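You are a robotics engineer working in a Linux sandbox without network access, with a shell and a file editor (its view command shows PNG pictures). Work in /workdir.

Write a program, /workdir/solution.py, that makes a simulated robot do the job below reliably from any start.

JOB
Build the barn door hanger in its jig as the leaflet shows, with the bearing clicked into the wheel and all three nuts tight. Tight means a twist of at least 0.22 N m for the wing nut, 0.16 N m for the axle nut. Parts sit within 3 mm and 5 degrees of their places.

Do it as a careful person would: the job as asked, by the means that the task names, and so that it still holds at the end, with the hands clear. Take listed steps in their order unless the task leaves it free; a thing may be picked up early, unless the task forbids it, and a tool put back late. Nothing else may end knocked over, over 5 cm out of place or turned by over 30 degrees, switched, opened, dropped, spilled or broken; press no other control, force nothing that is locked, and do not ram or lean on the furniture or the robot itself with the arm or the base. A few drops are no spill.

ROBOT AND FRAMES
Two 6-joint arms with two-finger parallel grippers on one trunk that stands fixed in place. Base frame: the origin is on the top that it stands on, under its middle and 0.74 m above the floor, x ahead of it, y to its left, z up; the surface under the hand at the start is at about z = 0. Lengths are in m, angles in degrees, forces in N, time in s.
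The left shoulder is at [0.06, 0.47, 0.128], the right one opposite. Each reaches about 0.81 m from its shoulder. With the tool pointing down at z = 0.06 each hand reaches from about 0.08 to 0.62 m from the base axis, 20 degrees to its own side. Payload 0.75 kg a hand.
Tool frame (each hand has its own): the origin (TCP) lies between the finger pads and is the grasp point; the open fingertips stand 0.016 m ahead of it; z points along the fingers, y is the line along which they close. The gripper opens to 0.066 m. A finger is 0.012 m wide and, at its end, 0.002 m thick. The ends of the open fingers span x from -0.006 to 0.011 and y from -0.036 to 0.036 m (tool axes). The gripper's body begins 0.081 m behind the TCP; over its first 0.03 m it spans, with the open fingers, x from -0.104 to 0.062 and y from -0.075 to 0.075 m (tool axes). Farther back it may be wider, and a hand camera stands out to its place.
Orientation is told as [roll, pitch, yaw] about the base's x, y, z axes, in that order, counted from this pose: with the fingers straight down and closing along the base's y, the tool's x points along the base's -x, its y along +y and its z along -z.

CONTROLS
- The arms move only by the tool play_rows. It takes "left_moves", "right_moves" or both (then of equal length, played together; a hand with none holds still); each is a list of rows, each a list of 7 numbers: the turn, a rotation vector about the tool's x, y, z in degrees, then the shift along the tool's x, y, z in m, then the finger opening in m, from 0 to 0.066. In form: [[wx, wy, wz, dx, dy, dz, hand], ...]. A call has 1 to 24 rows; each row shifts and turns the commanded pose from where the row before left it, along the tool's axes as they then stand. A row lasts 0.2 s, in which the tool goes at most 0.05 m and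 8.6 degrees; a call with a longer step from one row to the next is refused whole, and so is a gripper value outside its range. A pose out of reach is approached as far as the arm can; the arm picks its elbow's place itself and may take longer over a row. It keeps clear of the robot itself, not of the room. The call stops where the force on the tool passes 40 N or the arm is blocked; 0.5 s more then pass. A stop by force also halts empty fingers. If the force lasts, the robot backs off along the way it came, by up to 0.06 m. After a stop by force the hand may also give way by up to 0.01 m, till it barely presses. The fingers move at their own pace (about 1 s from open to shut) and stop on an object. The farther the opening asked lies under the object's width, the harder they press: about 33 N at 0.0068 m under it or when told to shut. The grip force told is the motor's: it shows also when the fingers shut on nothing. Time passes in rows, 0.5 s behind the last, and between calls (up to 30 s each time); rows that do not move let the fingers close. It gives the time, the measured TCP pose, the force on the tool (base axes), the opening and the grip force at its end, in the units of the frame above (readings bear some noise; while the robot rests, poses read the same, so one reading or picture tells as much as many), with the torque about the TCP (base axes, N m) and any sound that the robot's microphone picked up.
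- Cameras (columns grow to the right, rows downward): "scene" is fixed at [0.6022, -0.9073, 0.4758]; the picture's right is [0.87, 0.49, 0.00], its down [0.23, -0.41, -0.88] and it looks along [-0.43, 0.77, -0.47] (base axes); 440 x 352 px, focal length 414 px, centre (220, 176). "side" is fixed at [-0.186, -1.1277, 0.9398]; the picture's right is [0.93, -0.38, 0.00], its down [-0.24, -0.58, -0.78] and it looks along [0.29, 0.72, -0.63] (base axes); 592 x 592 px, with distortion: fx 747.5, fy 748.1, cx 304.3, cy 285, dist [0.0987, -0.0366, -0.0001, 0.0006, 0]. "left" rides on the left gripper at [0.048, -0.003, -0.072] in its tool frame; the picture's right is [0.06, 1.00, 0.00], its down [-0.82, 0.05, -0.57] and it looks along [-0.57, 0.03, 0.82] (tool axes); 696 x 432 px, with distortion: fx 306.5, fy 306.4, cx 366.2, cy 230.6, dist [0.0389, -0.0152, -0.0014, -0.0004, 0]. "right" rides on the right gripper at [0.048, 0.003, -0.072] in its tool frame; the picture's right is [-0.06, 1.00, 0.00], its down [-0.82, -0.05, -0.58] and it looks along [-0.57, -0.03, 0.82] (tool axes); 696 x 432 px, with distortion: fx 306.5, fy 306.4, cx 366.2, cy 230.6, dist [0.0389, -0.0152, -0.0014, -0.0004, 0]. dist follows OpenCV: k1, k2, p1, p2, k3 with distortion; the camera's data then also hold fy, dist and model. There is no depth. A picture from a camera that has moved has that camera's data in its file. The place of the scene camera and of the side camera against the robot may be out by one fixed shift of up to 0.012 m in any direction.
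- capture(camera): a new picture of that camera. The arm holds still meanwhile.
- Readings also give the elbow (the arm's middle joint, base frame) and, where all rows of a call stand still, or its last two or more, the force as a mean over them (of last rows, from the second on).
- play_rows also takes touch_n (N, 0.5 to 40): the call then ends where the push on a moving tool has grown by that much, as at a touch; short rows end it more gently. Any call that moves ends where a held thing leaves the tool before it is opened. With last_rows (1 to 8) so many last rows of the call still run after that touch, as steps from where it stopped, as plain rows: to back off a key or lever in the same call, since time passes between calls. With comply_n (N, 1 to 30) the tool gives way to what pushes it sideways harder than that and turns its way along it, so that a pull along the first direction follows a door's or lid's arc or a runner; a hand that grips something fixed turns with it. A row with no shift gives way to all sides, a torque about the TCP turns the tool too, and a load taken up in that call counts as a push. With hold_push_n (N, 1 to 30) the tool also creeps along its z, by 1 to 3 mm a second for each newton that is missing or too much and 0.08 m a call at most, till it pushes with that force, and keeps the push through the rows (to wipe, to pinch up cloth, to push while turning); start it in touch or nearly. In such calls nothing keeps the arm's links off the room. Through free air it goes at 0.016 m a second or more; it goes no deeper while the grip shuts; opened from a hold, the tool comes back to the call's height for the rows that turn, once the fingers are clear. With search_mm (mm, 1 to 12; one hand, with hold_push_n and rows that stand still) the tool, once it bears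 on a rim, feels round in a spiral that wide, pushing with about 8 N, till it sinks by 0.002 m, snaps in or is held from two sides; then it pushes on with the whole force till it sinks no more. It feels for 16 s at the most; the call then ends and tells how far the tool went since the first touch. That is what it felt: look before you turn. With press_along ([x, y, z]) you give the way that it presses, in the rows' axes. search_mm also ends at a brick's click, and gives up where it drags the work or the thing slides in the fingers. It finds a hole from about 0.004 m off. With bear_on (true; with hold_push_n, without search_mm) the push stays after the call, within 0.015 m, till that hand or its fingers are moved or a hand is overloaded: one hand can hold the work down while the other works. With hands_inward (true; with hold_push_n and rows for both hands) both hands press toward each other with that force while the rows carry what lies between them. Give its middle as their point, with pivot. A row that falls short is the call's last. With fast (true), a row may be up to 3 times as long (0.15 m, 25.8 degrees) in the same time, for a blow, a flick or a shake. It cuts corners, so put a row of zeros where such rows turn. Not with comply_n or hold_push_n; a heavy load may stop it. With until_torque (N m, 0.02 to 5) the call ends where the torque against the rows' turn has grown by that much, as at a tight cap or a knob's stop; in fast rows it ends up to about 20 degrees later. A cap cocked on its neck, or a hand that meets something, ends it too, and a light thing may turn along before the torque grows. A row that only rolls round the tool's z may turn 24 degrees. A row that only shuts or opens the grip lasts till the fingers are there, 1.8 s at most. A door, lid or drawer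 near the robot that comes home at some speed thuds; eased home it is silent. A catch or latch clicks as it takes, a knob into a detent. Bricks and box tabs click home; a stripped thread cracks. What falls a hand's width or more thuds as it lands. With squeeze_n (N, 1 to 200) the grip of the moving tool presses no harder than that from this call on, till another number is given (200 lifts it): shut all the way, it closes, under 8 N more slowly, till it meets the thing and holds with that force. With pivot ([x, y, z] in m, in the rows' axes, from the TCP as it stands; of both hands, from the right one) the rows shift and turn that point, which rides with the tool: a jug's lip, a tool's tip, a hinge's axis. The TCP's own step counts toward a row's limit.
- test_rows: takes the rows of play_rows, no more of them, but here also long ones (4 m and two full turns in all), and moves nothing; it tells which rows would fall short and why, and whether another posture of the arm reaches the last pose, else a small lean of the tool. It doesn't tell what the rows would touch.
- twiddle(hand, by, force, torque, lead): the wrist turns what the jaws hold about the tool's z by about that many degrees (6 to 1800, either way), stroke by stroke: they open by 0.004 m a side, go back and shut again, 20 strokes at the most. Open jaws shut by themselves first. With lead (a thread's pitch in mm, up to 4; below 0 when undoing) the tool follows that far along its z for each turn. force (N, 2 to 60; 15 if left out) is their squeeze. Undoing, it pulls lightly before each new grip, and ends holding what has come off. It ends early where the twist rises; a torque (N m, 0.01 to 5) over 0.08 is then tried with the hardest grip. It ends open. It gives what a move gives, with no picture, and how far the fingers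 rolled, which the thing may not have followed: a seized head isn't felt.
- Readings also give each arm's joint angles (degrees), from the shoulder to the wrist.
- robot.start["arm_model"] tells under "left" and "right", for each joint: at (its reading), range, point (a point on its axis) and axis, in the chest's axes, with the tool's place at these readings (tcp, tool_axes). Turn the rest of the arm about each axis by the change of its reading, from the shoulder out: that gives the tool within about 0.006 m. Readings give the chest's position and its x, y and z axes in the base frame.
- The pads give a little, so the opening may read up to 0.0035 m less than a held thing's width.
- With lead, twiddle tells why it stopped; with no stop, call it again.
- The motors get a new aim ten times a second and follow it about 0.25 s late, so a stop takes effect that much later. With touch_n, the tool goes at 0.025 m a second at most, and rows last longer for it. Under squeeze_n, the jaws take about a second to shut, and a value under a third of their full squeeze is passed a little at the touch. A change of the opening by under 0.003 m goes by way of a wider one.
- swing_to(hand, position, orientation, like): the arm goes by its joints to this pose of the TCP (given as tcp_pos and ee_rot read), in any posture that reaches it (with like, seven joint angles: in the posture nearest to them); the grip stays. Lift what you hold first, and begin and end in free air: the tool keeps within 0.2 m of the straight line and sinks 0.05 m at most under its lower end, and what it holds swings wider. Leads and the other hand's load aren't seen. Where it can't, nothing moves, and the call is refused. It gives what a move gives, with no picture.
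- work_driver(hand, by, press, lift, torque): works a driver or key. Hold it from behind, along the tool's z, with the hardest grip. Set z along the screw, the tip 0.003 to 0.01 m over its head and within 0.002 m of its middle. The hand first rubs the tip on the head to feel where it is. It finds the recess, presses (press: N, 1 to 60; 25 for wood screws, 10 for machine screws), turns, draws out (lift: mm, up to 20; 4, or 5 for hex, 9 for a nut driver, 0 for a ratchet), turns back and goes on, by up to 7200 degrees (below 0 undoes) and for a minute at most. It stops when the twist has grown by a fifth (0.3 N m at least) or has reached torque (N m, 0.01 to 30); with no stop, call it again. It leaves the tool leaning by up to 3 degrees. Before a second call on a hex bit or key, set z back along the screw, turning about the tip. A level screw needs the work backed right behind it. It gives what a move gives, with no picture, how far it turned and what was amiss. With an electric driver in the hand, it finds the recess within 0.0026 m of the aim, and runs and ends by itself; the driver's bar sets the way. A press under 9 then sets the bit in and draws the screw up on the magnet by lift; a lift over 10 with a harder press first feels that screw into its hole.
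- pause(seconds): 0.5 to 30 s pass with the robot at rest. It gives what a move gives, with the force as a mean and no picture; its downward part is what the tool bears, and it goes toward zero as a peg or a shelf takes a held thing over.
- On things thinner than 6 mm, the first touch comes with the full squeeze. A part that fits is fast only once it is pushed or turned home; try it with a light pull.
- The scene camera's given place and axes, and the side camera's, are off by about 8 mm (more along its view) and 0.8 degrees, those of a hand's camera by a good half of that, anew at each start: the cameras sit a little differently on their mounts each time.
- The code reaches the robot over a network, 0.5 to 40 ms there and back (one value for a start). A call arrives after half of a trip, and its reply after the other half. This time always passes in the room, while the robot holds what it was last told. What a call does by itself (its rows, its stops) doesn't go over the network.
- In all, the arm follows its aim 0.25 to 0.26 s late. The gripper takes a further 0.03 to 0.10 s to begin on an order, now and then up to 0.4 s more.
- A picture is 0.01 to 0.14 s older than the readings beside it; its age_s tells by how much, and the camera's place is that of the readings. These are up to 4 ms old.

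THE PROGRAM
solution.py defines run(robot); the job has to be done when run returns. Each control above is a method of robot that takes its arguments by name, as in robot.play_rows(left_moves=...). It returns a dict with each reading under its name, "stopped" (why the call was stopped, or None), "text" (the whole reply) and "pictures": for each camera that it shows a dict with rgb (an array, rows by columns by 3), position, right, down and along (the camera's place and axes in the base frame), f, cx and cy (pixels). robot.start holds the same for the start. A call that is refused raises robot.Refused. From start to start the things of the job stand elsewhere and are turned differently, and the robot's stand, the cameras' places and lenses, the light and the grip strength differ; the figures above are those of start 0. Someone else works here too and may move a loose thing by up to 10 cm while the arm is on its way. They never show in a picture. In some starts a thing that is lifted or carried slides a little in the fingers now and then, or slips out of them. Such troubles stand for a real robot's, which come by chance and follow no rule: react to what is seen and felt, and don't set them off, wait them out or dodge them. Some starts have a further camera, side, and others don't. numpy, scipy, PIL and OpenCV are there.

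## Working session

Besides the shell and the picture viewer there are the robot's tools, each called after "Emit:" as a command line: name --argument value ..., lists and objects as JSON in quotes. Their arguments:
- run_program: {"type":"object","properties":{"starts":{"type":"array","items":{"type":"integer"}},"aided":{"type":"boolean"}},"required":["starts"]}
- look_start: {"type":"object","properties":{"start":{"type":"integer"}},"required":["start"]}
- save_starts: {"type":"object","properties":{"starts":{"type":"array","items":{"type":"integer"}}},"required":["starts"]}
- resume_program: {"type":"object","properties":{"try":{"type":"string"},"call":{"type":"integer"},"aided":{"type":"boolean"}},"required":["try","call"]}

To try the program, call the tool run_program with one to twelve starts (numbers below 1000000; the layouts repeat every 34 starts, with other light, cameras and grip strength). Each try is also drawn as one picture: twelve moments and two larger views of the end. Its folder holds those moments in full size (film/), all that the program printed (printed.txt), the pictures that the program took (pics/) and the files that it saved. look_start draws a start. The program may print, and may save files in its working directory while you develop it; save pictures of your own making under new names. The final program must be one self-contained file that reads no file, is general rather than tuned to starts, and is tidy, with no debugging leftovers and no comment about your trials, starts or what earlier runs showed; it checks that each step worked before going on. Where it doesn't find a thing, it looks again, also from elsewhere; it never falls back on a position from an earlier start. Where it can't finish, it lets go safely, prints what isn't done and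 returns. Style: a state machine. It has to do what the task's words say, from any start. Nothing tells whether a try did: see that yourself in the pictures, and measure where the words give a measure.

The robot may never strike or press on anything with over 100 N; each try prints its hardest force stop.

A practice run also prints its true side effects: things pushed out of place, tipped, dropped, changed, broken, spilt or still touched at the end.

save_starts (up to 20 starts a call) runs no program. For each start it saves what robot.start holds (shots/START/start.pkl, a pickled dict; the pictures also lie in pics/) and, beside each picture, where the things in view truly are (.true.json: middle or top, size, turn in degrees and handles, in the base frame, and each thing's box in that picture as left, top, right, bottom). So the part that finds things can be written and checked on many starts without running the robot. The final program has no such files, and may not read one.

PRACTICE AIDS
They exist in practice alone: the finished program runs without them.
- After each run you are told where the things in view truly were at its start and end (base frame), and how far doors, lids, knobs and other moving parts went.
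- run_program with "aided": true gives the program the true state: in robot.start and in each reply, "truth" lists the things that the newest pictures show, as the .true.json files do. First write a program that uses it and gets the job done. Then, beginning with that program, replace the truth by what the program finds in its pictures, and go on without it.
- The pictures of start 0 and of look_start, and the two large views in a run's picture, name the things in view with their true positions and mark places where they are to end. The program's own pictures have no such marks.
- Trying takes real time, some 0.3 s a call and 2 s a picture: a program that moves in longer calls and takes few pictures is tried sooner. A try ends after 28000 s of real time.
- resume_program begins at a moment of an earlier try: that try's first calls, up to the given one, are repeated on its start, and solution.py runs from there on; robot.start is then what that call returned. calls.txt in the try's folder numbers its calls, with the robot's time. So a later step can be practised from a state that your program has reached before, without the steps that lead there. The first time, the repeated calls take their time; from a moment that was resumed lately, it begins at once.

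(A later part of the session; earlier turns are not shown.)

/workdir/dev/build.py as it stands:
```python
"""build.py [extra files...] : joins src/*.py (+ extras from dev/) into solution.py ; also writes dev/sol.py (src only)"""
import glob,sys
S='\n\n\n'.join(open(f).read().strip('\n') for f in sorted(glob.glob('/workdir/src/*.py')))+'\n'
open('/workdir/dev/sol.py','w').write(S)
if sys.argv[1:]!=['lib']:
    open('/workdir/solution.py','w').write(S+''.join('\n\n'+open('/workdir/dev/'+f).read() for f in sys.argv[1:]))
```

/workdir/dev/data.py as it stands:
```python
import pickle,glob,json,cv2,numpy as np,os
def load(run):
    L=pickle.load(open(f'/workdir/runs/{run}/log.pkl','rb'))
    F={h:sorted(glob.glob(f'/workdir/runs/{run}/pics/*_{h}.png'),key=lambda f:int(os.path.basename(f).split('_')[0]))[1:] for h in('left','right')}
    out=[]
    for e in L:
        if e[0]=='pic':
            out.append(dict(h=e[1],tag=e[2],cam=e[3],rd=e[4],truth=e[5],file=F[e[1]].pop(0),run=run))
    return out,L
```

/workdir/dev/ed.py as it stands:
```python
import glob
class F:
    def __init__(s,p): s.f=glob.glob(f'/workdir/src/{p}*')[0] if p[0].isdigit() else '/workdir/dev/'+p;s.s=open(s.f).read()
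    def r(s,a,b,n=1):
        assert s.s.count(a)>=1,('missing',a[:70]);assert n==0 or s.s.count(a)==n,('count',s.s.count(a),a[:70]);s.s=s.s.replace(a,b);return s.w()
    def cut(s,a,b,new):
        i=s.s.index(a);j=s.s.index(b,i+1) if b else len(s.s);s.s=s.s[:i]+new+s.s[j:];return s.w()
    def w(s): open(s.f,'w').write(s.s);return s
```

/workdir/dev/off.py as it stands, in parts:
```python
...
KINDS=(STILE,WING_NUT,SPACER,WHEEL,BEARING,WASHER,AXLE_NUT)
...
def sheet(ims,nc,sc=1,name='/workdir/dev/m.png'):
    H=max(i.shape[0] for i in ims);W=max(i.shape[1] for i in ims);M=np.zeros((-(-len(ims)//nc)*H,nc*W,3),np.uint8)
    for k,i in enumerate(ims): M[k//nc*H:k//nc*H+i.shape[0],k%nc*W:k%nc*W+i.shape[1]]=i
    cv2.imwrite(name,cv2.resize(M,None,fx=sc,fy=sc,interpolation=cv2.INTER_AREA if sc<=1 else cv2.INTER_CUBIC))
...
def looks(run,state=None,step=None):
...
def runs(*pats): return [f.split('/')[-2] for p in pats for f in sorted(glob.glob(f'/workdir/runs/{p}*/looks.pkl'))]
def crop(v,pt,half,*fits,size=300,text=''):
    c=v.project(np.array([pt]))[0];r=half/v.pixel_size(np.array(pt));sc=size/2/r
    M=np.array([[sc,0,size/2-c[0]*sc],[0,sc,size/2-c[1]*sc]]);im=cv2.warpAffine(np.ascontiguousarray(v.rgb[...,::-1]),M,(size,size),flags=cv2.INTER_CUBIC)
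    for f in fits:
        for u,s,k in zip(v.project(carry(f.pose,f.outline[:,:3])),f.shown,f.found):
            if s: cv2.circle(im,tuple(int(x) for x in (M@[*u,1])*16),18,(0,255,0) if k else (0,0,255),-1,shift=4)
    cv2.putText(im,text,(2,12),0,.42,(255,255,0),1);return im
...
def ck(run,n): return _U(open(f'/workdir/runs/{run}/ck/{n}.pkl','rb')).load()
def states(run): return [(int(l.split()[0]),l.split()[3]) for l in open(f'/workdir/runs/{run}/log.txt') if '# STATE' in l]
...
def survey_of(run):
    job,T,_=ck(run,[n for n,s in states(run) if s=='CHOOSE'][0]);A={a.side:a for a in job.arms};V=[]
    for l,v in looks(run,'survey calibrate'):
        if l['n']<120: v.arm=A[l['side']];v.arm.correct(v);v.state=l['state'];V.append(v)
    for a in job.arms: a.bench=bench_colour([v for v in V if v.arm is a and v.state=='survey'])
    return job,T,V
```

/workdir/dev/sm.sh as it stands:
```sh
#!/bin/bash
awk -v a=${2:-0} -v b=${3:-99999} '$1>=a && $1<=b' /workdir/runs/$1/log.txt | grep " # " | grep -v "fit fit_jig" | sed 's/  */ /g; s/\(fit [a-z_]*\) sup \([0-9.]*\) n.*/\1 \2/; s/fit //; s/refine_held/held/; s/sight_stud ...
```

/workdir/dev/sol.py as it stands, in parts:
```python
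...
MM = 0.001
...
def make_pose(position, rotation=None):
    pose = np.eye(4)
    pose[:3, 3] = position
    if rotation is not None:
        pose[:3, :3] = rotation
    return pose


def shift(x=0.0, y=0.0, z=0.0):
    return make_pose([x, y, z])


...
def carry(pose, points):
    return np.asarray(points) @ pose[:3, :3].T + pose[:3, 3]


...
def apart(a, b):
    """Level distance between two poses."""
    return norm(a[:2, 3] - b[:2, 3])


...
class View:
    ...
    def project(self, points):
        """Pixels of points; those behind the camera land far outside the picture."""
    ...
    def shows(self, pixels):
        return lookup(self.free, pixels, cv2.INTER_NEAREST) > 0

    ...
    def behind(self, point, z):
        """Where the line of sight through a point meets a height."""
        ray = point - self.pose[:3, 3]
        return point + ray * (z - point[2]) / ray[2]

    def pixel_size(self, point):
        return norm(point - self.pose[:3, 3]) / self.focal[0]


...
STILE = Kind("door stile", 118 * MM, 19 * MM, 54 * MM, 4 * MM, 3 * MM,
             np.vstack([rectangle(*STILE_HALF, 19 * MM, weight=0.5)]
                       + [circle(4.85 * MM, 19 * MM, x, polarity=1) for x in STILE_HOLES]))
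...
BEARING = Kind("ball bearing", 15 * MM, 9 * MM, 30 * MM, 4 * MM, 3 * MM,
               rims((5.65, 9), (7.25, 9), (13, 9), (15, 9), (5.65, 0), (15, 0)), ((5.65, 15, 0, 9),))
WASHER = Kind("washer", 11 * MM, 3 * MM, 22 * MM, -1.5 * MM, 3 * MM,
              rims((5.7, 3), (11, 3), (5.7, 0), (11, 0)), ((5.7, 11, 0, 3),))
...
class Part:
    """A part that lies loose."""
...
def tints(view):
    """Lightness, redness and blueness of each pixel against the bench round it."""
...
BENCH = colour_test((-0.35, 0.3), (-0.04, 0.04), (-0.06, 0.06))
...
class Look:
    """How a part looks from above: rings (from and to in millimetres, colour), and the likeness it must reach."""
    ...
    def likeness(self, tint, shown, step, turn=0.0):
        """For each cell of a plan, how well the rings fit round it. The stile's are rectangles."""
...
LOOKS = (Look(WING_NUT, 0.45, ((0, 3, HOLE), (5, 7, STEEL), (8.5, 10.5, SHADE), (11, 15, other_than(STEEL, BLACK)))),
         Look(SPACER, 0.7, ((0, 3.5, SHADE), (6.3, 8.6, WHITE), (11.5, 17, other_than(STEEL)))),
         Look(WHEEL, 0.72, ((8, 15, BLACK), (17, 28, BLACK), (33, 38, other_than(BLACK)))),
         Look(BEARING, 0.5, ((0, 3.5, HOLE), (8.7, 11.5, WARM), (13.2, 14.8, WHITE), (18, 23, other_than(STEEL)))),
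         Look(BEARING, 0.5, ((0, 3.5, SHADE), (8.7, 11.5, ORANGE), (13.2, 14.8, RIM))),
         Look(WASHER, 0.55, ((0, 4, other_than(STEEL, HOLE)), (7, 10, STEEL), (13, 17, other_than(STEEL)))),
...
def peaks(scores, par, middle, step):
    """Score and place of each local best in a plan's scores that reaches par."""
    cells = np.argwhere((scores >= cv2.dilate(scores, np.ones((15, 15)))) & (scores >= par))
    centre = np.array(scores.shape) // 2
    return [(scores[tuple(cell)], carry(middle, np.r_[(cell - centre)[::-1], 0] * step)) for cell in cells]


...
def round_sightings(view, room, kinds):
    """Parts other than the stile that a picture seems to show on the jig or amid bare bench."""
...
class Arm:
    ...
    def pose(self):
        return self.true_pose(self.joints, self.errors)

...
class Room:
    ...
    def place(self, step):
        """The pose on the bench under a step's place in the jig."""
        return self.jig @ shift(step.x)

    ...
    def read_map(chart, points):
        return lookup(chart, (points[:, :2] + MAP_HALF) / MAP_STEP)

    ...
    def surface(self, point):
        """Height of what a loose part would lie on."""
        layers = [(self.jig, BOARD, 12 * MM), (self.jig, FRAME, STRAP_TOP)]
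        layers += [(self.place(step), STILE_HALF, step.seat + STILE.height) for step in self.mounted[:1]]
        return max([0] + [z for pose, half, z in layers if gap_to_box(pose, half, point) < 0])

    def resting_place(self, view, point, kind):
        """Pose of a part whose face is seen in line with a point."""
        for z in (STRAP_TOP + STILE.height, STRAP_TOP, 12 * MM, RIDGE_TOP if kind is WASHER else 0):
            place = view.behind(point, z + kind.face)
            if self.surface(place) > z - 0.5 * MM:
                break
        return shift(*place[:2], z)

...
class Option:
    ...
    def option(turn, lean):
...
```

Emit:
run_program --starts '[290,291,292,293,294,295,296,297,298,301,307,314]'

```text
start 290: the program ran to its end; ended at 751 s after 615 calls; force stops 0; side effects: none; picture: runs/049_start290/film.png
truly, at the start (base frame, m): door stile middle [0.414, 0.184, 0.01], turned -145.0 degrees; spacer middle [0.293, -0.377, 0.005], turned -94.0 degrees; roller wheel middle [0.379, -0.291, 0.008], turned 43.0 degrees; washer middle [0.245, -0.425, 0.015], turned -90.0 degrees; wing nut middle [0.306, 0.051, 0.01], turned 114.0 degrees; wing nut middle [0.05, 0.195, 0.01], turned -84.0 degrees; ball bearing middle [0.099, -0.207, 0.005], turned -79.0 degrees; axle nut middle [0.42, -0.112, 0.007], turned 1.0 degrees; hanger strap middle [0.245, -0.099, 0.039], turned -90.0 degrees; leaflet middle [0.598, -0.422, 0.133], turned -101.0 degrees
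truly, at the end (base frame, m): door stile middle [0.246, -0.015, 0.026], turned -90.0 degrees; spacer middle [0.245, -0.206, 0.022], turned -55.0 degrees; roller wheel middle [0.245, -0.206, 0.035], turned 66.0 degrees; washer middle [0.244, -0.207, 0.047], turned -36.0 degrees; wing nut middle [0.245, -0.075, 0.046], turned -39.0 degrees; wing nut middle [0.245, 0.005, 0.046], turned 9.0 degrees; ball bearing middle [0.245, -0.206, 0.041], turned -99.0 degrees; axle nut middle [0.245, -0.206, 0.056], turned 161.0 degrees; leaflet middle [0.598, -0.422, 0.133], turned -101.0 degrees
door stile: done
outer wing nut: done
inner wing nut: done
spacer: done
roller wheel: done
ball bearing: done
washer: done
axle nut: done
the hanger is built

start 291: the program ran to its end; ended at 952 s after 724 calls; force stops 0; side effects: none; picture: runs/049_start291/film.png
truly, at the start (base frame, m): door stile middle [0.286, 0.02, 0.01], turned 107.0 degrees; spacer middle [0.307, -0.496, 0.005], turned 165.0 degrees; roller wheel middle [0.438, -0.313, 0.008], turned -176.0 degrees; washer middle [0.368, -0.445, 0.015], turned -45.0 degrees; wing nut middle [0.281, -0.214, 0.01], turned 48.0 degrees; wing nut middle [-0.073, -0.039, 0.01], turned 49.0 degrees; ball bearing middle [0.234, -0.384, 0.005], turned 142.0 degrees; axle nut middle [0.453, -0.544, 0.007], turned 101.0 degrees; hanger strap middle [0.137, -0.215, 0.039], turned -45.0 degrees; leaflet middle [0.595, -0.176, 0.133], turned -55.0 degrees
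truly, at the end (base frame, m): door stile middle [0.078, -0.157, 0.026], turned -45.0 degrees; spacer middle [0.213, -0.291, 0.022], turned -144.0 degrees; roller wheel middle [0.213, -0.291, 0.035], turned -127.0 degrees; washer middle [0.212, -0.291, 0.047], turned -41.0 degrees; wing nut middle [0.064, -0.141, 0.046], turned -171.0 degrees; wing nut middle [0.121, -0.198, 0.046], turned -27.0 degrees; ball bearing middle [0.213, -0.291, 0.041], turned 100.0 degrees; axle nut middle [0.213, -0.291, 0.056], turned -45.0 degrees
door stile: done
outer wing nut: done
inner wing nut: done
spacer: done
roller wheel: done
ball bearing: done
washer: done
axle nut: done
the hanger is built

start 292: the program ran to its end; ended at 711 s after 573 calls; force stops 0; side effects: none; picture: runs/049_start292/film.png
truly, at the start (base frame, m): door stile middle [0.42, 0.035, 0.01], turned -124.0 degrees; spacer middle [0.26, -0.272, 0.005], turned 124.0 degrees; roller wheel middle [0.295, -0.172, 0.008], turned -104.0 degrees; washer middle [0.195, -0.425, 0.015], turned -90.0 degrees; wing nut middle [0.15, 0.169, 0.01], turned 44.0 degrees; wing nut middle [0.218, 0.21, 0.01], turned -149.0 degrees; ball bearing middle [0.254, -0.449, 0.005], turned -77.0 degrees; axle nut middle [0.358, -0.27, 0.007], turned 110.0 degrees; leaflet middle [0.537, -0.448, 0.133], turned -98.0 degrees; hanger strap middle [0.195, -0.099, 0.039], turned -90.0 degrees
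truly, at the end (base frame, m): door stile middle [0.196, -0.014, 0.026], turned -91.0 degrees; spacer middle [0.195, -0.206, 0.022], turned 152.0 degrees; roller wheel middle [0.194, -0.206, 0.035], turned -88.0 degrees; washer middle [0.194, -0.206, 0.047], turned -27.0 degrees; wing nut middle [0.195, 0.005, 0.046], turned -175.0 degrees; wing nut middle [0.195, -0.075, 0.046], turned -130.0 degrees; ball bearing middle [0.194, -0.206, 0.041], turned -15.0 degrees; axle nut middle [0.194, -0.206, 0.056], turned -69.0 degrees; leaflet middle [0.537, -0.448, 0.133], turned -98.0 degrees
door stile: done
outer wing nut: done
inner wing nut: done
spacer: done
roller wheel: done
ball bearing: done
washer: done
axle nut: done
the hanger is built

start 293: the program ran to its end; ended at 742 s after 609 calls; force stops 0; side effects: none; picture: runs/049_start293/film.png
truly, at the start (base frame, m): door stile middle [0.35, 0.12, 0.01], turned 164.0 degrees; spacer middle [0.283, -0.248, 0.005], turned -67.0 degrees; roller wheel middle [0.334, -0.061, 0.008], turned 163.0 degrees; washer middle [0.195, -0.425, 0.015], turned -90.0 degrees; wing nut middle [0.279, 0.272, 0.01], turned 12.0 degrees; wing nut middle [0.218, 0.315, 0.01], turned -146.0 degrees; ball bearing middle [0.312, -0.524, 0.005], turned -108.0 degrees; axle nut middle [0.357, -0.195, 0.007], turned 153.0 degrees; hanger strap middle [0.195, -0.099, 0.039], turned -90.0 degrees; leaflet middle [0.519, -0.445, 0.133], turned -96.0 degrees
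truly, at the end (base frame, m): door stile middle [0.196, -0.016, 0.026], turned -91.0 degrees; spacer middle [0.195, -0.205, 0.022], turned -66.0 degrees; roller wheel middle [0.195, -0.206, 0.035], turned 169.0 degrees; washer middle [0.195, -0.205, 0.047], turned -16.0 degrees; wing nut middle [0.195, 0.005, 0.046], turned 1.0 degrees; wing nut middle [0.195, -0.075, 0.046], turned -136.0 degrees; ball bearing middle [0.195, -0.206, 0.041], turned -1.0 degrees; axle nut middle [0.194, -0.206, 0.056], turned -40.0 degrees; leaflet middle [0.519, -0.445, 0.133], turned -96.0 degrees
door stile: done
outer wing nut: done
inner wing nut: done
spacer: done
aim: stopped in row 10 (right hand): the held thing left the tool; the commanded pose is now the measured one
roller wheel: done
ball bearing: done
washer: done
axle nut: done
the hanger is built

start 294: the program ran to its end; ended at 789 s after 606 calls; force stops 0; side effects: none; picture: runs/049_start294/film.png
truly, at the start (base frame, m): door stile middle [0.227, -0.121, 0.01], turned -48.0 degrees; spacer middle [0.389, -0.209, 0.005], turned -16.0 degrees; roller wheel middle [0.345, -0.264, 0.008], turned -44.0 degrees; washer middle [0.368, -0.445, 0.015], turned -45.0 degrees; wing nut middle [0.073, 0.151, 0.01], turned 29.0 degrees; wing nut middle [0.217, 0.073, 0.01], turned 76.0 degrees; ball bearing middle [0.272, -0.437, 0.005], turned -62.0 degrees; axle nut middle [0.525, -0.391, 0.007], turned 109.0 degrees; hanger strap middle [0.137, -0.215, 0.039], turned -45.0 degrees; leaflet middle [0.639, -0.229, 0.133], turned -53.0 degrees
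truly, at the end (base frame, m): door stile middle [0.078, -0.155, 0.026], turned -45.0 degrees; spacer middle [0.213, -0.291, 0.022], turned -42.0 degrees; roller wheel middle [0.213, -0.291, 0.035], turned -30.0 degrees; washer middle [0.212, -0.291, 0.047], turned -39.0 degrees; wing nut middle [0.12, -0.198, 0.046], turned 152.0 degrees; wing nut middle [0.064, -0.141, 0.046], turned 170.0 degrees; ball bearing middle [0.213, -0.291, 0.041], turned -27.0 degrees; axle nut middle [0.212, -0.291, 0.056], turned -36.0 degrees
door stile: done
outer wing nut: done
inner wing nut: done
spacer: done
roller wheel: done
ball bearing: done
washer: done
axle nut: done
the hanger is built

start 295: the program ran to its end; ended at 722 s after 583 calls; force stops 0; side effects: none; picture: runs/049_start295/film.png
truly, at the start (base frame, m): door stile middle [0.389, 0.03, 0.01], turned -10.0 degrees; spacer middle [0.255, -0.284, 0.005], turned 26.0 degrees; roller wheel middle [0.298, -0.186, 0.008], turned -94.0 degrees; washer middle [0.189, -0.427, 0.015], turned -91.0 degrees; wing nut middle [0.412, 0.177, 0.01], turned -48.0 degrees; wing nut middle [0.253, 0.205, 0.01], turned 129.0 degrees; ball bearing middle [0.281, -0.438, 0.005], turned -120.0 degrees; axle nut middle [0.191, -0.332, 0.007], turned -157.0 degrees; leaflet middle [0.499, -0.429, 0.133], turned -90.0 degrees; hanger strap middle [0.195, -0.099, 0.039], turned -90.0 degrees
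truly, at the end (base frame, m): door stile middle [0.196, -0.015, 0.026], turned -91.0 degrees; spacer middle [0.194, -0.206, 0.022], turned 5.0 degrees; roller wheel middle [0.195, -0.206, 0.035], turned -80.0 degrees; washer middle [0.194, -0.206, 0.047], turned -25.0 degrees; wing nut middle [0.195, -0.075, 0.046], turned 55.0 degrees; wing nut middle [0.195, 0.005, 0.046], turned -176.0 degrees; ball bearing middle [0.195, -0.206, 0.041], turned -56.0 degrees; axle nut middle [0.195, -0.206, 0.056], turned -4.0 degrees; leaflet middle [0.499, -0.429, 0.133], turned -90.0 degrees
door stile: done
outer wing nut: done
inner wing nut: done
spacer: done
roller wheel: done
ball bearing: done
washer: done
axle nut: done
the hanger is built

start 296: the program ran to its end; ended at 712 s after 557 calls; force stops 0; side effects: none; picture: runs/049_start296/film.png
truly, at the start (base frame, m): door stile middle [0.149, 0.264, 0.01], turned 92.0 degrees; spacer middle [0.367, -0.457, 0.005], turned 65.0 degrees; roller wheel middle [0.05, -0.33, 0.008], turned 2.0 degrees; washer middle [0.187, -0.425, 0.015], turned -93.0 degrees; wing nut middle [0.305, -0.102, 0.01], turned -165.0 degrees; wing nut middle [0.241, 0.289, 0.01], turned -30.0 degrees; ball bearing middle [0.314, -0.153, 0.005], turned -27.0 degrees; axle nut middle [0.282, -0.484, 0.007], turned 99.0 degrees; hanger strap middle [0.195, -0.099, 0.039], turned -90.0 degrees; leaflet middle [0.53, -0.465, 0.133], turned -101.0 degrees
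truly, at the end (base frame, m): door stile middle [0.196, -0.014, 0.026], turned -90.0 degrees; spacer middle [0.195, -0.205, 0.022], turned 52.0 degrees; roller wheel middle [0.195, -0.205, 0.035], turned -27.0 degrees; washer middle [0.195, -0.206, 0.047], turned -34.0 degrees; wing nut middle [0.195, -0.075, 0.046], turned -30.0 degrees; wing nut middle [0.195, 0.005, 0.046], turned 5.0 degrees; ball bearing middle [0.195, -0.205, 0.041], turned -10.0 degrees; axle nut middle [0.195, -0.206, 0.056], turned -42.0 degrees; leaflet middle [0.53, -0.465, 0.133], turned -101.0 degrees
door stile: done
outer wing nut: done
inner wing nut: done
spacer: done
roller wheel: done
ball bearing: done
washer: done
axle nut: done
the hanger is built

start 297: the program ran to its end; ended at 738 s after 578 calls; force stops 0; side effects: none; picture: runs/049_start297/film.png
truly, at the start (base frame, m): door stile middle [0.322, 0.086, 0.01], turned -85.0 degrees; spacer middle [0.312, -0.061, 0.005], turned 161.0 degrees; roller wheel middle [0.418, 0.033, 0.008], turned 8.0 degrees; washer middle [0.195, -0.425, 0.015], turned -90.0 degrees; wing nut middle [0.293, 0.319, 0.01], turned 29.0 degrees; wing nut middle [0.165, 0.189, 0.01], turned 22.0 degrees; ball bearing middle [0.296, -0.254, 0.005], turned -106.0 degrees; axle nut middle [0.285, -0.351, 0.007], turned 15.0 degrees; hanger strap middle [0.195, -0.099, 0.039], turned -90.0 degrees; leaflet middle [0.541, -0.448, 0.133], turned -102.0 degrees
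truly, at the end (base frame, m): door stile middle [0.195, -0.014, 0.026], turned -91.0 degrees; spacer middle [0.195, -0.206, 0.022], turned 176.0 degrees; roller wheel middle [0.194, -0.205, 0.035], turned 13.0 degrees; washer middle [0.195, -0.205, 0.047], turned -27.0 degrees; wing nut middle [0.195, 0.005, 0.046], turned 1.0 degrees; wing nut middle [0.195, -0.075, 0.046], turned -143.0 degrees; ball bearing middle [0.194, -0.205, 0.041], turned -87.0 degrees; axle nut middle [0.194, -0.206, 0.056], turned -161.0 degrees; leaflet middle [0.541, -0.448, 0.133], turned -102.0 degrees
door stile: done
outer wing nut: done
inner wing nut: done
spacer: done
roller wheel: done
ball bearing: done
washer: done
axle nut: done
the hanger is built

start 298: the program ran to its end; ended at 759 s after 603 calls; force stops 0; side effects: none; picture: runs/049_start298/film.png
truly, at the start (base frame, m): door stile middle [0.129, -0.188, 0.01], turned 119.0 degrees; spacer middle [-0.092, 0.363, 0.005], turned -141.0 degrees; roller wheel middle [0.066, 0.189, 0.008], turned 145.0 degrees; washer middle [-0.085, 0.233, 0.015], turned 135.0 degrees; wing nut middle [0.408, -0.309, 0.01], turned -7.0 degrees; wing nut middle [0.372, -0.105, 0.01], turned 50.0 degrees; ball bearing middle [0.27, 0.14, 0.005], turned -118.0 degrees; axle nut middle [-0.139, 0.168, 0.007], turned 157.0 degrees; hanger strap middle [0.146, 0.003, 0.039], turned 135.0 degrees
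truly, at the end (base frame, m): door stile middle [0.204, -0.057, 0.026], turned 135.0 degrees; roller wheel middle [0.071, 0.079, 0.035], turned -133.0 degrees; washer middle [0.071, 0.078, 0.047], turned -89.0 degrees; wing nut middle [0.163, -0.015, 0.046], turned 142.0 degrees; wing nut middle [0.219, -0.071, 0.046], turned 159.0 degrees; ball bearing middle [0.071, 0.079, 0.041], turned -65.0 degrees; axle nut middle [0.071, 0.079, 0.056], turned -11.0 degrees
door stile: done
outer wing nut: done
inner wing nut: done
spacer: done
roller wheel: done
ball bearing: done
washer: done
axle nut: done
the hanger is built

start 301: the program ran to its end; ended at 764 s after 600 calls; force stops 0; side effects: none; picture: runs/049_start301/film.png
truly, at the start (base frame, m): door stile middle [0.103, -0.239, 0.01], turned 17.0 degrees; spacer middle [0.214, 0.111, 0.005], turned -134.0 degrees; roller wheel middle [0.142, 0.2, 0.008], turned 7.0 degrees; washer middle [-0.085, 0.233, 0.015], turned 135.0 degrees; wing nut middle [0.304, -0.047, 0.01], turned 115.0 degrees; wing nut middle [0.34, -0.131, 0.01], turned -7.0 degrees; ball bearing middle [-0.006, 0.297, 0.005], turned -154.0 degrees; axle nut middle [-0.233, 0.147, 0.007], turned 106.0 degrees; hanger strap middle [0.146, 0.003, 0.039], turned 135.0 degrees
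truly, at the end (base frame, m): door stile middle [0.205, -0.058, 0.026], turned 135.0 degrees; spacer middle [0.07, 0.079, 0.022], turned 179.0 degrees; roller wheel middle [0.07, 0.079, 0.035], turned 62.0 degrees; washer middle [0.07, 0.079, 0.047], turned 164.0 degrees; wing nut middle [0.162, -0.014, 0.046], turned -27.0 degrees; wing nut middle [0.219, -0.071, 0.046], turned 145.0 degrees; ball bearing middle [0.07, 0.079, 0.041], turned -64.0 degrees; axle nut middle [0.07, 0.079, 0.056], turned 162.0 degrees
door stile: done
outer wing nut: done
inner wing nut: done
spacer: done
roller wheel: done
ball bearing: done
washer: done
axle nut: done
the hanger is built

start 307: the program ran to its end; ended at 711 s after 571 calls; force stops 0; side effects: none; picture: runs/049_start307/film.png
truly, at the start (base frame, m): door stile middle [0.488, 0.126, 0.01], turned 177.0 degrees; spacer middle [0.378, -0.049, 0.005], turned -143.0 degrees; roller wheel middle [0.164, -0.28, 0.008], turned 81.0 degrees; washer middle [0.245, -0.375, 0.015], turned -90.0 degrees; wing nut middle [0.13, 0.055, 0.01], turned -2.0 degrees; wing nut middle [0.248, 0.274, 0.01], turned -151.0 degrees; ball bearing middle [0.526, -0.044, 0.005], turned -179.0 degrees; axle nut middle [0.238, -0.286, 0.007], turned -156.0 degrees; hanger strap middle [0.245, -0.049, 0.039], turned -90.0 degrees; leaflet middle [0.595, -0.416, 0.133], turned -99.0 degrees
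truly, at the end (base frame, m): door stile middle [0.246, 0.035, 0.026], turned -91.0 degrees; spacer middle [0.244, -0.157, 0.022], turned -143.0 degrees; roller wheel middle [0.245, -0.157, 0.035], turned 81.0 degrees; washer middle [0.245, -0.157, 0.047], turned -29.0 degrees; wing nut middle [0.245, -0.026, 0.046], turned 146.0 degrees; wing nut middle [0.245, 0.054, 0.046], turned -169.0 degrees; ball bearing middle [0.245, -0.157, 0.041], turned -164.0 degrees; axle nut middle [0.244, -0.157, 0.056], turned 9.0 degrees; leaflet middle [0.595, -0.416, 0.133], turned -99.0 degrees
door stile: done
outer wing nut: done
inner wing nut: done
spacer: done
roller wheel: done
ball bearing: done
washer: done
axle nut: done
the hanger is built

start 314: the program ran to its end; ended at 743 s after 595 calls; force stops 0; side effects: none; picture: runs/049_start314/film.png
truly, at the start (base frame, m): door stile middle [0.421, 0.004, 0.01], turned -46.0 degrees; spacer middle [0.104, -0.362, 0.005], turned -157.0 degrees; roller wheel middle [0.343, -0.173, 0.008], turned -49.0 degrees; washer middle [0.245, -0.425, 0.015], turned -90.0 degrees; wing nut middle [0.353, 0.255, 0.01], turned -164.0 degrees; wing nut middle [0.191, 0.304, 0.01], turned 58.0 degrees; ball bearing middle [0.198, -0.329, 0.005], turned 95.0 degrees; axle nut middle [0.317, -0.4, 0.007], turned 119.0 degrees; hanger strap middle [0.245, -0.099, 0.039], turned -90.0 degrees; leaflet middle [0.555, -0.402, 0.133], turned -104.0 degrees
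truly, at the end (base frame, m): door stile middle [0.245, -0.016, 0.026], turned -89.0 degrees; spacer middle [0.244, -0.206, 0.022], turned -180.0 degrees; roller wheel middle [0.245, -0.206, 0.035], turned -25.0 degrees; washer middle [0.245, -0.206, 0.047], turned -35.0 degrees; wing nut middle [0.245, 0.005, 0.046], turned -176.0 degrees; wing nut middle [0.245, -0.075, 0.046], turned 138.0 degrees; ball bearing middle [0.245, -0.206, 0.041], turned 107.0 degrees; axle nut middle [0.244, -0.206, 0.056], turned -50.0 degrees; leaflet middle [0.555, -0.402, 0.133], turned -104.0 degrees
door stile: done
outer wing nut: done
inner wing nut: done
spacer: done
roller wheel: done
ball bearing: done
washer: done
axle nut: done
the hanger is built
```

```bash
cd /workdir; python3 dev/rep.py 049; dev/sm.sh 049_start291 85 100;  dev/sm.sh 049_start291 225 420 | cut -c1-330
```

```text
290 cal 2.17 Fz 17.0 CLICK:ball | RELAY:inner@254 APPRO:inner@266 AIM:inner@285
291 cal 1.7 Fz 18.0 CLICK:ball | RELAY:inner@243 APPRO:inner@253 AIM:inner@268 seek:inner@286 SEARC:washe@481 APPRO:washe@487 SEARC:washe@491 APPRO:washe@508 SEARC:washe@511 APPRO:washe@516 SEARC:washe@519 APPRO:washe@535 SEARC:washe@539 APPRO:washe@611
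292 cal 1.98 Fz 18.0 CLICK:ball | seek:inner@263 SEARC:space@337 APPRO:space@342 seek:space@366 OOR:washe@469
293 cal 2.0 Fz 16.0 CLICK:ball | RECOV:rolle@397 SEARC:rolle@400 APPRO:rolle@405 AIM:rolle@419 OOR:washe@507
294 cal 1.6 Fz 20.0 CLICK:ball | SEARC:inner@239 APPRO:inner@244 RELAY:inner@259 APPRO:inner@270 AIM:inner@286
295 cal 1.95 Fz 18.0 CLICK:ball | 
296 cal 2.48 Fz 19.0 CLICK:ball | 
297 cal 1.92 Fz 24.0 INSERT:space | 
298 cal 1.74 Fz 16.0 CLICK:ball | seek:ball@446
301 cal 1.83 Fz 19.0 INSERT:space | 
307 cal 1.96 Fz 18.0 INSERT:space | seek:space@361
314 cal 1.96 Fz 15.0 CLICK:ball | RELAY:inner@247 APPRO:inner@258 AIM:inner@274
 cal [1.4 1.33 0.61 1.15 0.49 1.03 0.36 0.67 1.7 0.46 0.99] [-0.84 -0.04 0.51 0.71 -2.62 2.01 0.19 0.08 -0.73] [-0.86 -0.14 0.57 0.36 0.04 0.34 -0;
94 TAKE_STOCK parts door stile[291. 18. 0.] spacer[ 306. -498. 0.] ball bearing[ 233. -386. 0.] roller wheel[ 437. -316. 0.] axle nut[ 449. -546. 0.] wing nut[;
94 CHOOSE plan right cost 0.25 [ 64.83 541.88 20. -41.68 0. 0. ];
97 APPROACH 

 ss 0.73; ss 0.39; fit_on_stud 0.41; height 37.0;
226 CHOOSE plan right cost 8.24 [ 107.75 447.22 17.86 -114.25 -27.35 -12.32];
227 APPROACH refine 0.63;
231 GRASP held 0.61; hold [ 0.05 0.1 18.35] under 31.0 yaw -0.0;
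243 AIM hold [ 0.05 0.1 18.35] under 31.0 yaw -0.0;
243 RELAY 
252 CHOOSE plan right cost 0.17 [106.32 208.34 19. -13.87 0. 0. ];
253 APPROACH refine 0.61;
257 GRASP held 0.61; hold [ 2.29 0.01 17.59] under 39.8 yaw 0.0;
268 AIM held 0.73; ss 0.83; ss 0.47; plan right cost 0.15 [ 77.23 277.55 69.58 -110.5 0.09 -0.15] stroke 220; hold [ 1.69 0.03 18.58] under 62.3 yaw -0.0;
274 INSERT under 43.1 off [-1.06 -0.42 -7.88];
288 SCREW 
345 TIGHTEN 
346 RELEASE 
348 CHECK ss 0.73; ss 0.49; fit_on_stud 0.46; height 34.8;
351 CHOOSE plan right cost 0.01 [ -6.38 250.05 19. -6.38 0. 0. ];
352 APPROACH refine 0.61;
356 GRASP held 0.43; hold [ 1.96 -0.13 17.07] under 42.2 yaw 178.5;
365 AIM held 0.55; ss 0.68; ss 0.58; plan right cost 0.00 [ 49.26 235.24 83.57 0.51 0.19 0.5 ]; hold [ 0.96 -0.17 18.58] under 76.1 yaw 178.5;
371 INSERT under 18.4 off [ -0.51 -0.16 -46.6 ];
384 RELEASE 
386 CHECK ss 0.83; ss 0.54; fit_on_stud 0.78; height 17.2;
389 CHOOSE plan right cost 0.03 [ 22.04 410.23 18. 22.04 0. 0. ];
390 APPROACH refine 0.54;
394 GRASP held 0.40; hold [ 1.13 -0.18 17.39] under 36.2 yaw 179.8;
404 AIM held 0.47; ss 0.76; ss 0.45; plan right cost 0.00 [ 49.27 234.92 82.5 0.35 0.07 0.98]; hold [ 1.17 0.08 17.53] under 76.8 yaw 179.8;
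410 INSERT 
```

```bash
cd /workdir; grep "# parts" runs/049_start291/log.txt | sed 's/  */ /g' | cut -c1-400; dev/sm.sh 049_start291 474 640 | cut -c1-200; cd dev; cat > t37.py <<'EOF'
from off import *
run=sys.argv[1];kind=[k for k in KINDS if k.name.startswith(sys.argv[2])][0];pt=np.array([float(x) for x in sys.argv[3:6]])
ims=[]
for l,v in looks(run):
    if l['state'] in('survey','search','approach') and v.shows(v.project(pt[None]))[0] and v.pixel_size(pt)<2.2e-3:
        mid=make_pose(pt);step=1.5*MM if l['state']!='approach' else .7*MM
        plan=v.plan(mid,.07,.07,step,tints(v));o=[]
        for L in [k for k in LOOKS if k.kind is kind]:
            S=L.likeness(*plan,step);c=np.unravel_index(S.argmax(),S.shape)
            o+=['%.2f'%S.max(),np.array([Look(kind,0,(r,)).likeness(*plan,step)[c] for r in L.rings])]
        print(l['n'],l['side'][0],l['state'][:4],*o,v.arm.bench.round())
        ims.append(crop(v,pt,.05,size=170,text=f"{l['n']} {S.max():.2f}"))
sheet(ims[:24],8)
EOF
python3 t37.py 049_start291 washer 0.366 -0.447 0.016
```

```text
94 # parts door stile[291. 18. 0.] spacer[ 306. -498. 0.] ball bearing[ 233. -386. 0.] roller wheel[ 437. -316. 0.] axle nut[ 449. -546. 0.] wing nut[ 282. -216. 0.] washer[423. -76. 13.] wing nut[-70. -38. 0.]
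486 # parts axle nut[ 449. -546. 0.] washer[420. -71. 13.]
506 # parts axle nut[ 449. -546. 0.] washer[542. 16. 13.]
515 # parts axle nut[ 449. -546. 0.] washer[548. 15. 13.]
533 # parts axle nut[ 449. -546. 0.] washer[ 699. -189. 13.]
552 # parts axle nut[ 449. -546. 0.]
610 # parts axle nut[ 449. -547. 0.] washer[ 367. -448. 13.]

474 CHECK ss 0.73; ss 0.60; fit_on_stud 0.67; height 35.2;
477 CHOOSE plan right cost 5.70 [ 48.5 535.35 25.36 -93.5 -29.94 -1.83];
478 APPROACH 
481 SEARCH parts axle nut[ 449. -546. 0.] washer[420. -71. 13.];
486 CHOOSE plan right cost 5.01 [ 49.08 539.51 25.36 -79.92 -29.54 5.25];
487 APPROACH 
491 SEARCH parts axle nut[ 449. -546. 0.] washer[542. 16. 13.];
506 CHOOSE plan left cost 8.02 [ -43. 652.19 25.36 -161. -9.77 -28.37];
508 APPROACH refine 0.06; refine 0.02;
511 SEARCH parts axle nut[ 449. -546. 0.] washer[548. 15. 13.];
515 CHOOSE plan left cost 12.50 [ -42.41 658.68 25.36 -143.41 -17.88 -24.09];
516 APPROACH refine 0.03; refine 0.05;
519 SEARCH parts axle nut[ 449. -546. 0.] washer[ 699. -189. 13.];
533 CHOOSE plan right cost 28.58 [ 23.64 690.68 27.61 -10.36 7.19 -39.35];
535 APPROACH 
539 SEARCH parts axle nut[ 449. -546. 0.];
552 CHOOSE plan right cost 28.58 [ 23.64 690.68 27.61 -10.36 7.19 -39.35];
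553 SURVEY 
610 TAKE_STOCK parts axle nut[ 449. -547. 0.] washer[ 367. -448. 13.];
610 CHOOSE plan right cost 0.06 [ 4.55 309.82 27.5 -39.45 0. 0. ];
611 APPROACH refine 0.41; refine 0.28;
615 GRASP held 0.48; hold [ 4.93 -0.12 14. ] under 49.8 yaw 179.6;
625 AIM held 0.67; ss 0.67; ss 0.69; plan right cost 0.00 [ 49.24 239. 78.46 1.21 0.92 0.55]; hold [ 5.16 0.1 13.52] under 75.9 yaw 179.6;
631 INSERT 

50 r surv 0.56 [0.96 1.   0.58] 0.59 [0.93 0.99 0.89 0.72] [202. 175. 144.]
53 r surv 0.58 [0.91 1.   0.64] 0.71 [0.98 1.   0.95 0.77] [202. 175. 144.]
355 r appr 0.92 [0.99 1.   0.93] 0.48 [0.85 1.   0.77 0.74] [202. 175. 144.]
604 r surv 0.69 [0.98 1.   0.71] 0.63 [0.92 1.   0.88 0.78] [202. 175. 144.]
607 r surv 0.73 [0.95 1.   0.77] 0.76 [0.99 1.   0.97 0.79] [202. 175. 144.]
614 r appr 0.68 [0.91 1.   0.75] 0.69 [0.98 1.   0.94 0.75] [202. 175. 144.]
```

View /workdir/dev/m.png

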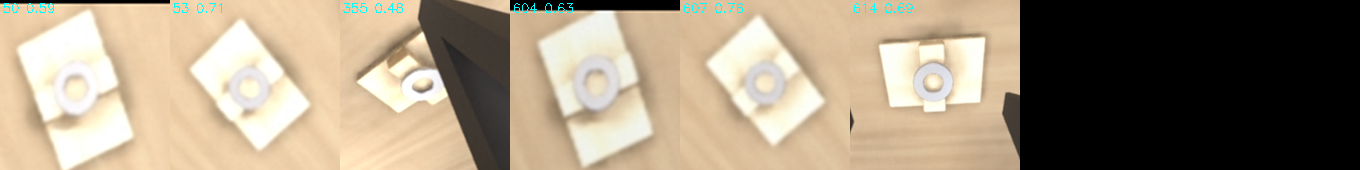

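```bash
cd /workdir/dev; cat > t38.py <<'EOF'
from off import *
run='049_start291'
job,T,V=survey_of(run);V=[v for v in V if v.state=='survey']+[v for l,v in looks(run,'search')];ims=[]
for i,v in enumerate(V):
    for s,_,p in round_sightings(v,job.room,[WASHER]):
        pt=carry(p.pose,[0,0,.003]);tint,shown=v.plan(make_pose(pt),.05,.05,5*MM,tints(v))
        print(i,'%.2f'%s,pt,'bench %.2f'%BENCH(tint)[shown].mean(),'strict %.2f'%((BENCH(tint)>.5)&(tint[...,2]<.045))[shown].mean(),'open',job.room.read_map(job.room.open,pt[None]),'bare',job.room.read_map(job.room.bare,pt[None]))
        ims.append(crop(v,pt,.08,size=170,text=f"{i} {s:.2f}"))
sheet(ims[:24],8)
EOF
python3 t38.py
```

```text
13 0.60 [ 0.42 -0.08  0.02] bench 0.54 strict 0.51 open [0.02] bare [0.02]
13 0.48 [ 0.48 -0.03  0.02] bench 0.44 strict 0.39 open [-0.04] bare [-0.04]
14 0.43 [ 0.42 -0.07  0.02] bench 0.38 strict 0.34 open [0.02] bare [0.02]
15 0.37 [ 0.22 -0.33  0.02] bench 0.53 strict 0.50 open [0.3] bare [0.05]
15 0.47 [ 0.37 -0.45  0.02] bench 0.76 strict 0.76 open [0.23] bare [-0.02]
16 0.45 [ 0.37 -0.45  0.02] bench 0.79 strict 0.78 open [0.23] bare [-0.02]
16 0.42 [ 0.65 -0.38  0.02] bench 0.34 strict 0.32 open [-0.02] bare [-0.02]
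16 0.60 [ 0.37 -0.45  0.02] bench 0.79 strict 0.78 open [0.23] bare [-0.02]
18 0.50 [ 0.42 -0.07  0.02] bench 0.49 strict 0.46 open [0.01] bare [0.01]
19 0.50 [ 0.42 -0.07  0.02] bench 0.48 strict 0.45 open [0.01] bare [0.01]
21 0.46 [0.54 0.02 0.02] bench 0.58 strict 0.55 open [-0.05] bare [-0.05]
22 0.44 [0.55 0.02 0.02] bench 0.38 strict 0.36 open [-0.05] bare [-0.05]
23 0.45 [0.55 0.02 0.02] bench 0.38 strict 0.36 open [-0.05] bare [-0.05]
25 0.50 [ 0.7  -0.19  0.02] bench 0.37 strict 0.36 open [-0.17] bare [-0.06]
```

View /workdir/dev/m.png

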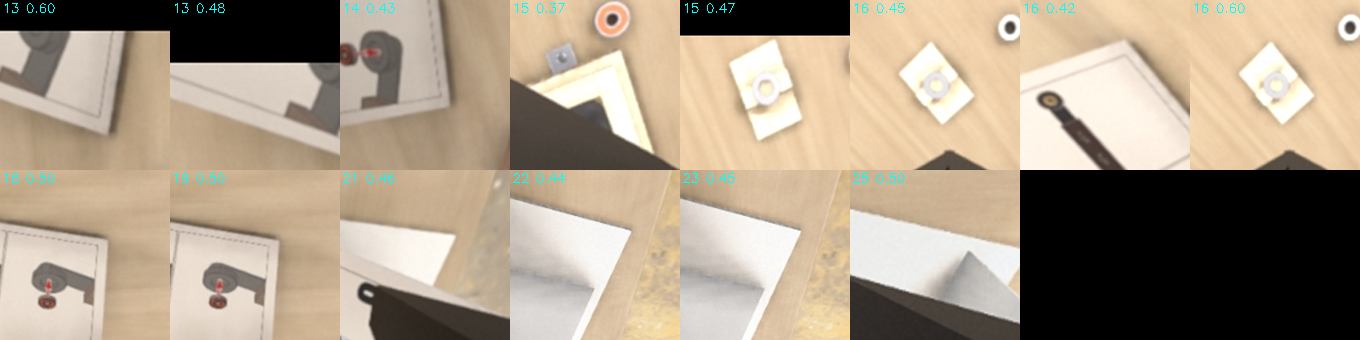

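```bash
cd /workdir/dev; cat > t39.py <<'EOF'
from off import *
R=[]
for run in runs('031','041','042','043','044','045','046','049'):
    for n,s in states(run):
        if s=='GRASP':
            job=ck(run,n)[0];p=job.part
            R.append((float(job.room.read_map(job.room.open,p.pose[None,:3,3])[0]),job.plan.cost,run,n,p.kind.name,p.pose[:2,3]))
print(len(R))
for r in sorted(R,key=lambda r:r[0])[:12]+sorted(R,key=lambda r:-r[1])[:8]: print('%.3f %.1f'%r[:2],*r[2:])
EOF
python3 t39.py
```

```text
633
0.036 0.3 046_start288 337 spacer [ 0.41 -0.16]
0.037 0.3 041_start254 331 spacer [ 0.41 -0.16]
0.051 0.2 049_start298 336 spacer [-0.09  0.36]
0.051 1.1 049_start301 511 axle nut [-0.23  0.15]
0.052 1.0 031_start165 509 axle nut [-0.23  0.15]
0.053 1.0 045_start267 501 axle nut [-0.23  0.15]
0.054 0.2 043_start264 336 spacer [-0.09  0.36]
0.065 0.2 045_start273 98 door stile [0.48 0.12]
0.067 0.1 043_start262 333 spacer [ 0.37 -0.46]
0.070 0.3 042_start243 526 axle nut [ 0.34 -0.34]
0.070 0.1 049_start296 327 spacer [ 0.37 -0.46]
0.072 0.3 042_start243 504 axle nut [ 0.34 -0.34]
0.372 13.4 031_start157 157 door stile [0.21 0.  ]
0.245 8.7 043_start257 242 wing nut [-0.07 -0.04]
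0.258 8.2 049_start291 231 wing nut [-0.07 -0.04]
0.280 7.4 031_start155 241 wing nut [-0.07 -0.04]
0.382 5.4 045_start269 98 wing nut [0.17 0.09]
0.227 5.0 031_start198 452 washer [ 0.13 -0.38]
0.200 5.0 045_start266 474 washer [ 0.13 -0.38]
0.231 4.9 042_start251 252 wing nut [0.43 0.  ]
```

```bash
cd /workdir/dev; cat > e9.py <<'EOF'
from ed import F
F('30').r('''JIG_HALF = (185 * MM, 50 * MM)
''','''JIG_HALF = (185 * MM, 50 * MM)
CLAMPS = (-172 * MM, 172 * MM)
''')
F('40').cut('''    plan = view.plan(middle, 0.55, 0.4, step, tints(view))
''','''def turned_as_seen''','''    plan = view.plan(middle, 0.55, 0.4, step, tints(view))
    fixed = carry(room.jig, [[x, 0, 8 * MM] for x in CLAMPS]
                  + [[done.x, 0, done.seat + done.kind.face] for done in room.mounted[1:]])
    for look in (look for look in LOOKS if look.kind in kinds):
        par = room.rigour * look.par
        for score, point in peaks(look.likeness(*plan, step), par, middle, step):
            score *= np.interp(room.read_map(room.open, point[None])[0], [0, 0.04], [0.6, 1])
            pose = room.resting_place(view, point, look.kind)
            tint, shown = view.plan(make_pose(point), 0.05, 0.05, 5 * MM, tints(view))
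            on_jig = room.surface(pose[:3, 3]) > 0
            loose = all(norm(view.behind(point, place[2]) - place) > 12 * MM for place in fixed)
            if loose and score >= par and (on_jig or BENCH(tint)[shown].mean() > 0.3):
                sightings.append((score - 100 * view.pixel_size(point) - 0.15 * on_jig, view, Part(look.kind, pose)))
    return sightings


''')
F('70').r('''for option, part in choices if option]''','''for option, part in choices if option and option.cost < 14 / self.room.rigour**2]''')
EOF
python3 e9.py; python3 t38.py; cat > t40.py <<'EOF'
# margin between the real sightings and the best false one, per kind, in the first survey
from off import *
from multiprocessing import Pool
cv2.setNumThreads(1)
def one(run):
    job,T,V=survey_of(run);V=[v for v in V if v.state=='survey'];n=int(run.split('start')[1]);out=[]
    ref=ck(run,[n for n,s in states(run) if s=='APPROACH'][0])[0].room.parts
    if run=='049_start291': ref=[p for p in ref if p.kind is not WASHER]+[Part(WASHER,shift(.367,-.448))]
    if run=='045_start273': ref+=[Part(BEARING,shift(.521,-.045))]
    S=sum((round_sightings(v,job.room,KINDS[1:]) for v in V),[])
    for r in ref:
        if r.kind is STILE: continue
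        real=max([s for s,_,p in S if p.kind is r.kind and apart(p.pose,r.pose)<.015],default=0)
        F=[(s,v,p) for s,v,p in S if p.kind is r.kind and not any(o.kind is r.kind and apart(p.pose,o.pose)<.015 for o in ref)]
        s,v,p=max(F,key=lambda f:f[0],default=(0,None,None))
        taken=p is not None and any(apart(p.pose,o.pose)<.015 for o in ref)
        out.append((real-s,run,r.kind.name,real,s,taken,None if p is None else crop(v,carry(p.pose,[0,0,p.kind.face]),.06,size=160,text=f'{run[-3:]} {r.kind.name[:6]} {real:.2f} {s:.2f}')))
    return out
if __name__=='__main__':
    with Pool(2) as p: R=sorted(sum(p.map(one,runs(*sys.argv[1:]),1),[]),key=lambda r:r[0])
    for r in R[:16]: print('%.2f %s %s %.2f %.2f %s'%r[:6])
    sheet([r[-1] for r in R[:16] if r[-1] is not None],8)
EOF
export OMP_NUM_THREADS=1; time timeout 570 python3 t40.py 042 043 044 045 046 049
```

```text
15 0.37 [ 0.22 -0.33  0.02] bench 0.53 strict 0.50 open [0.3] bare [0.05]
15 0.47 [ 0.37 -0.45  0.02] bench 0.76 strict 0.76 open [0.23] bare [-0.02]
16 0.45 [ 0.37 -0.45  0.02] bench 0.79 strict 0.78 open [0.23] bare [-0.02]
16 0.60 [ 0.37 -0.45  0.02] bench 0.79 strict 0.78 open [0.23] bare [-0.02]
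real	9m30.013s
user	0m0.285s
sys	0m0.041s
```

View /workdir/dev/m.png

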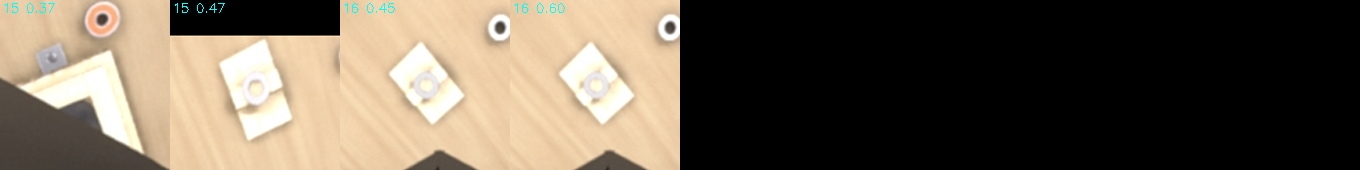

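```bash
cd /workdir/dev; pkill -f t40.py; python3 - <<'EOF'
from ed import F
F('30').r('''CLAMPS = (-172 * MM, 172 * MM)
''','')
F('40').r('''    fixed = carry(room.jig, [[x, 0, 8 * MM] for x in CLAMPS]
                  + [[done.x, 0, done.seat + done.kind.face] for done in room.mounted[1:]])
''','''    mounted = [carry(room.jig, [done.x, 0, done.seat + done.kind.face]) for done in room.mounted[1:]]
''').r("for place in fixed)","for place in mounted)")
EOF
export OMP_NUM_THREADS=1; time python3 t40.py 042 043 044 045 046 049
```

```text
Still running in the background as job /tmp/bash_jobs.1000/45daa00e0fc3 (pid 12600).
```

```bash
cat /tmp/bash_jobs.1000/45daa00e0fc3/stdout
```

```text
0.14 046_start278 wing nut 0.62 0.48 True
0.23 049_start291 washer 0.60 0.37 False
0.23 046_start278 wing nut 0.71 0.48 True
0.25 043_start257 washer 0.61 0.36 False
0.25 046_start282 washer 0.57 0.32 False
0.26 049_start295 wing nut 0.59 0.33 True
0.27 049_start307 washer 0.56 0.29 False
0.27 046_start281 wing nut 0.72 0.45 True
0.27 046_start286 washer 0.56 0.29 False
0.28 049_start295 wing nut 0.61 0.33 True
0.29 042_start249 washer 0.64 0.35 False
0.30 045_start273 washer 0.65 0.35 False
0.30 045_start270 washer 0.57 0.27 False
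0.30 046_start281 wing nut 0.75 0.45 True
0.32 046_start288 washer 0.66 0.35 False
0.32 049_start298 washer 0.71 0.39 False
```

View /workdir/dev/m.png

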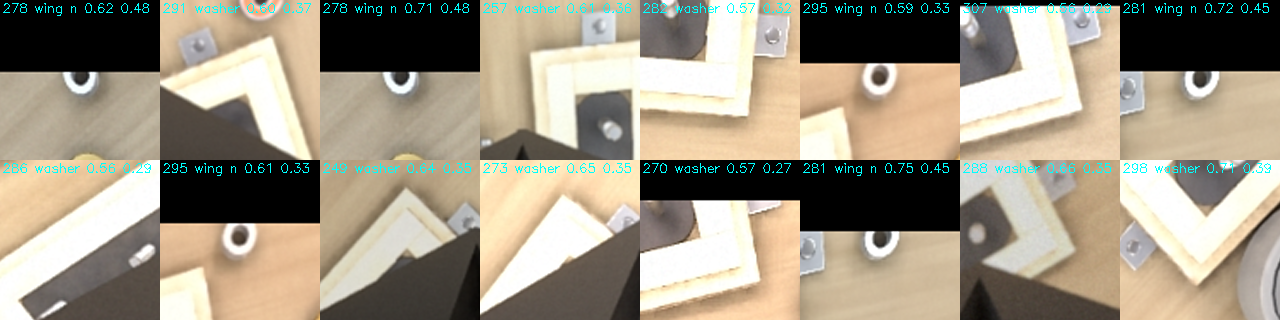

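```bash
cd /workdir; python3 dev/lint.py; python3 dev/build.py h.py g.py
```

```text
unused global run
undefined set()
```

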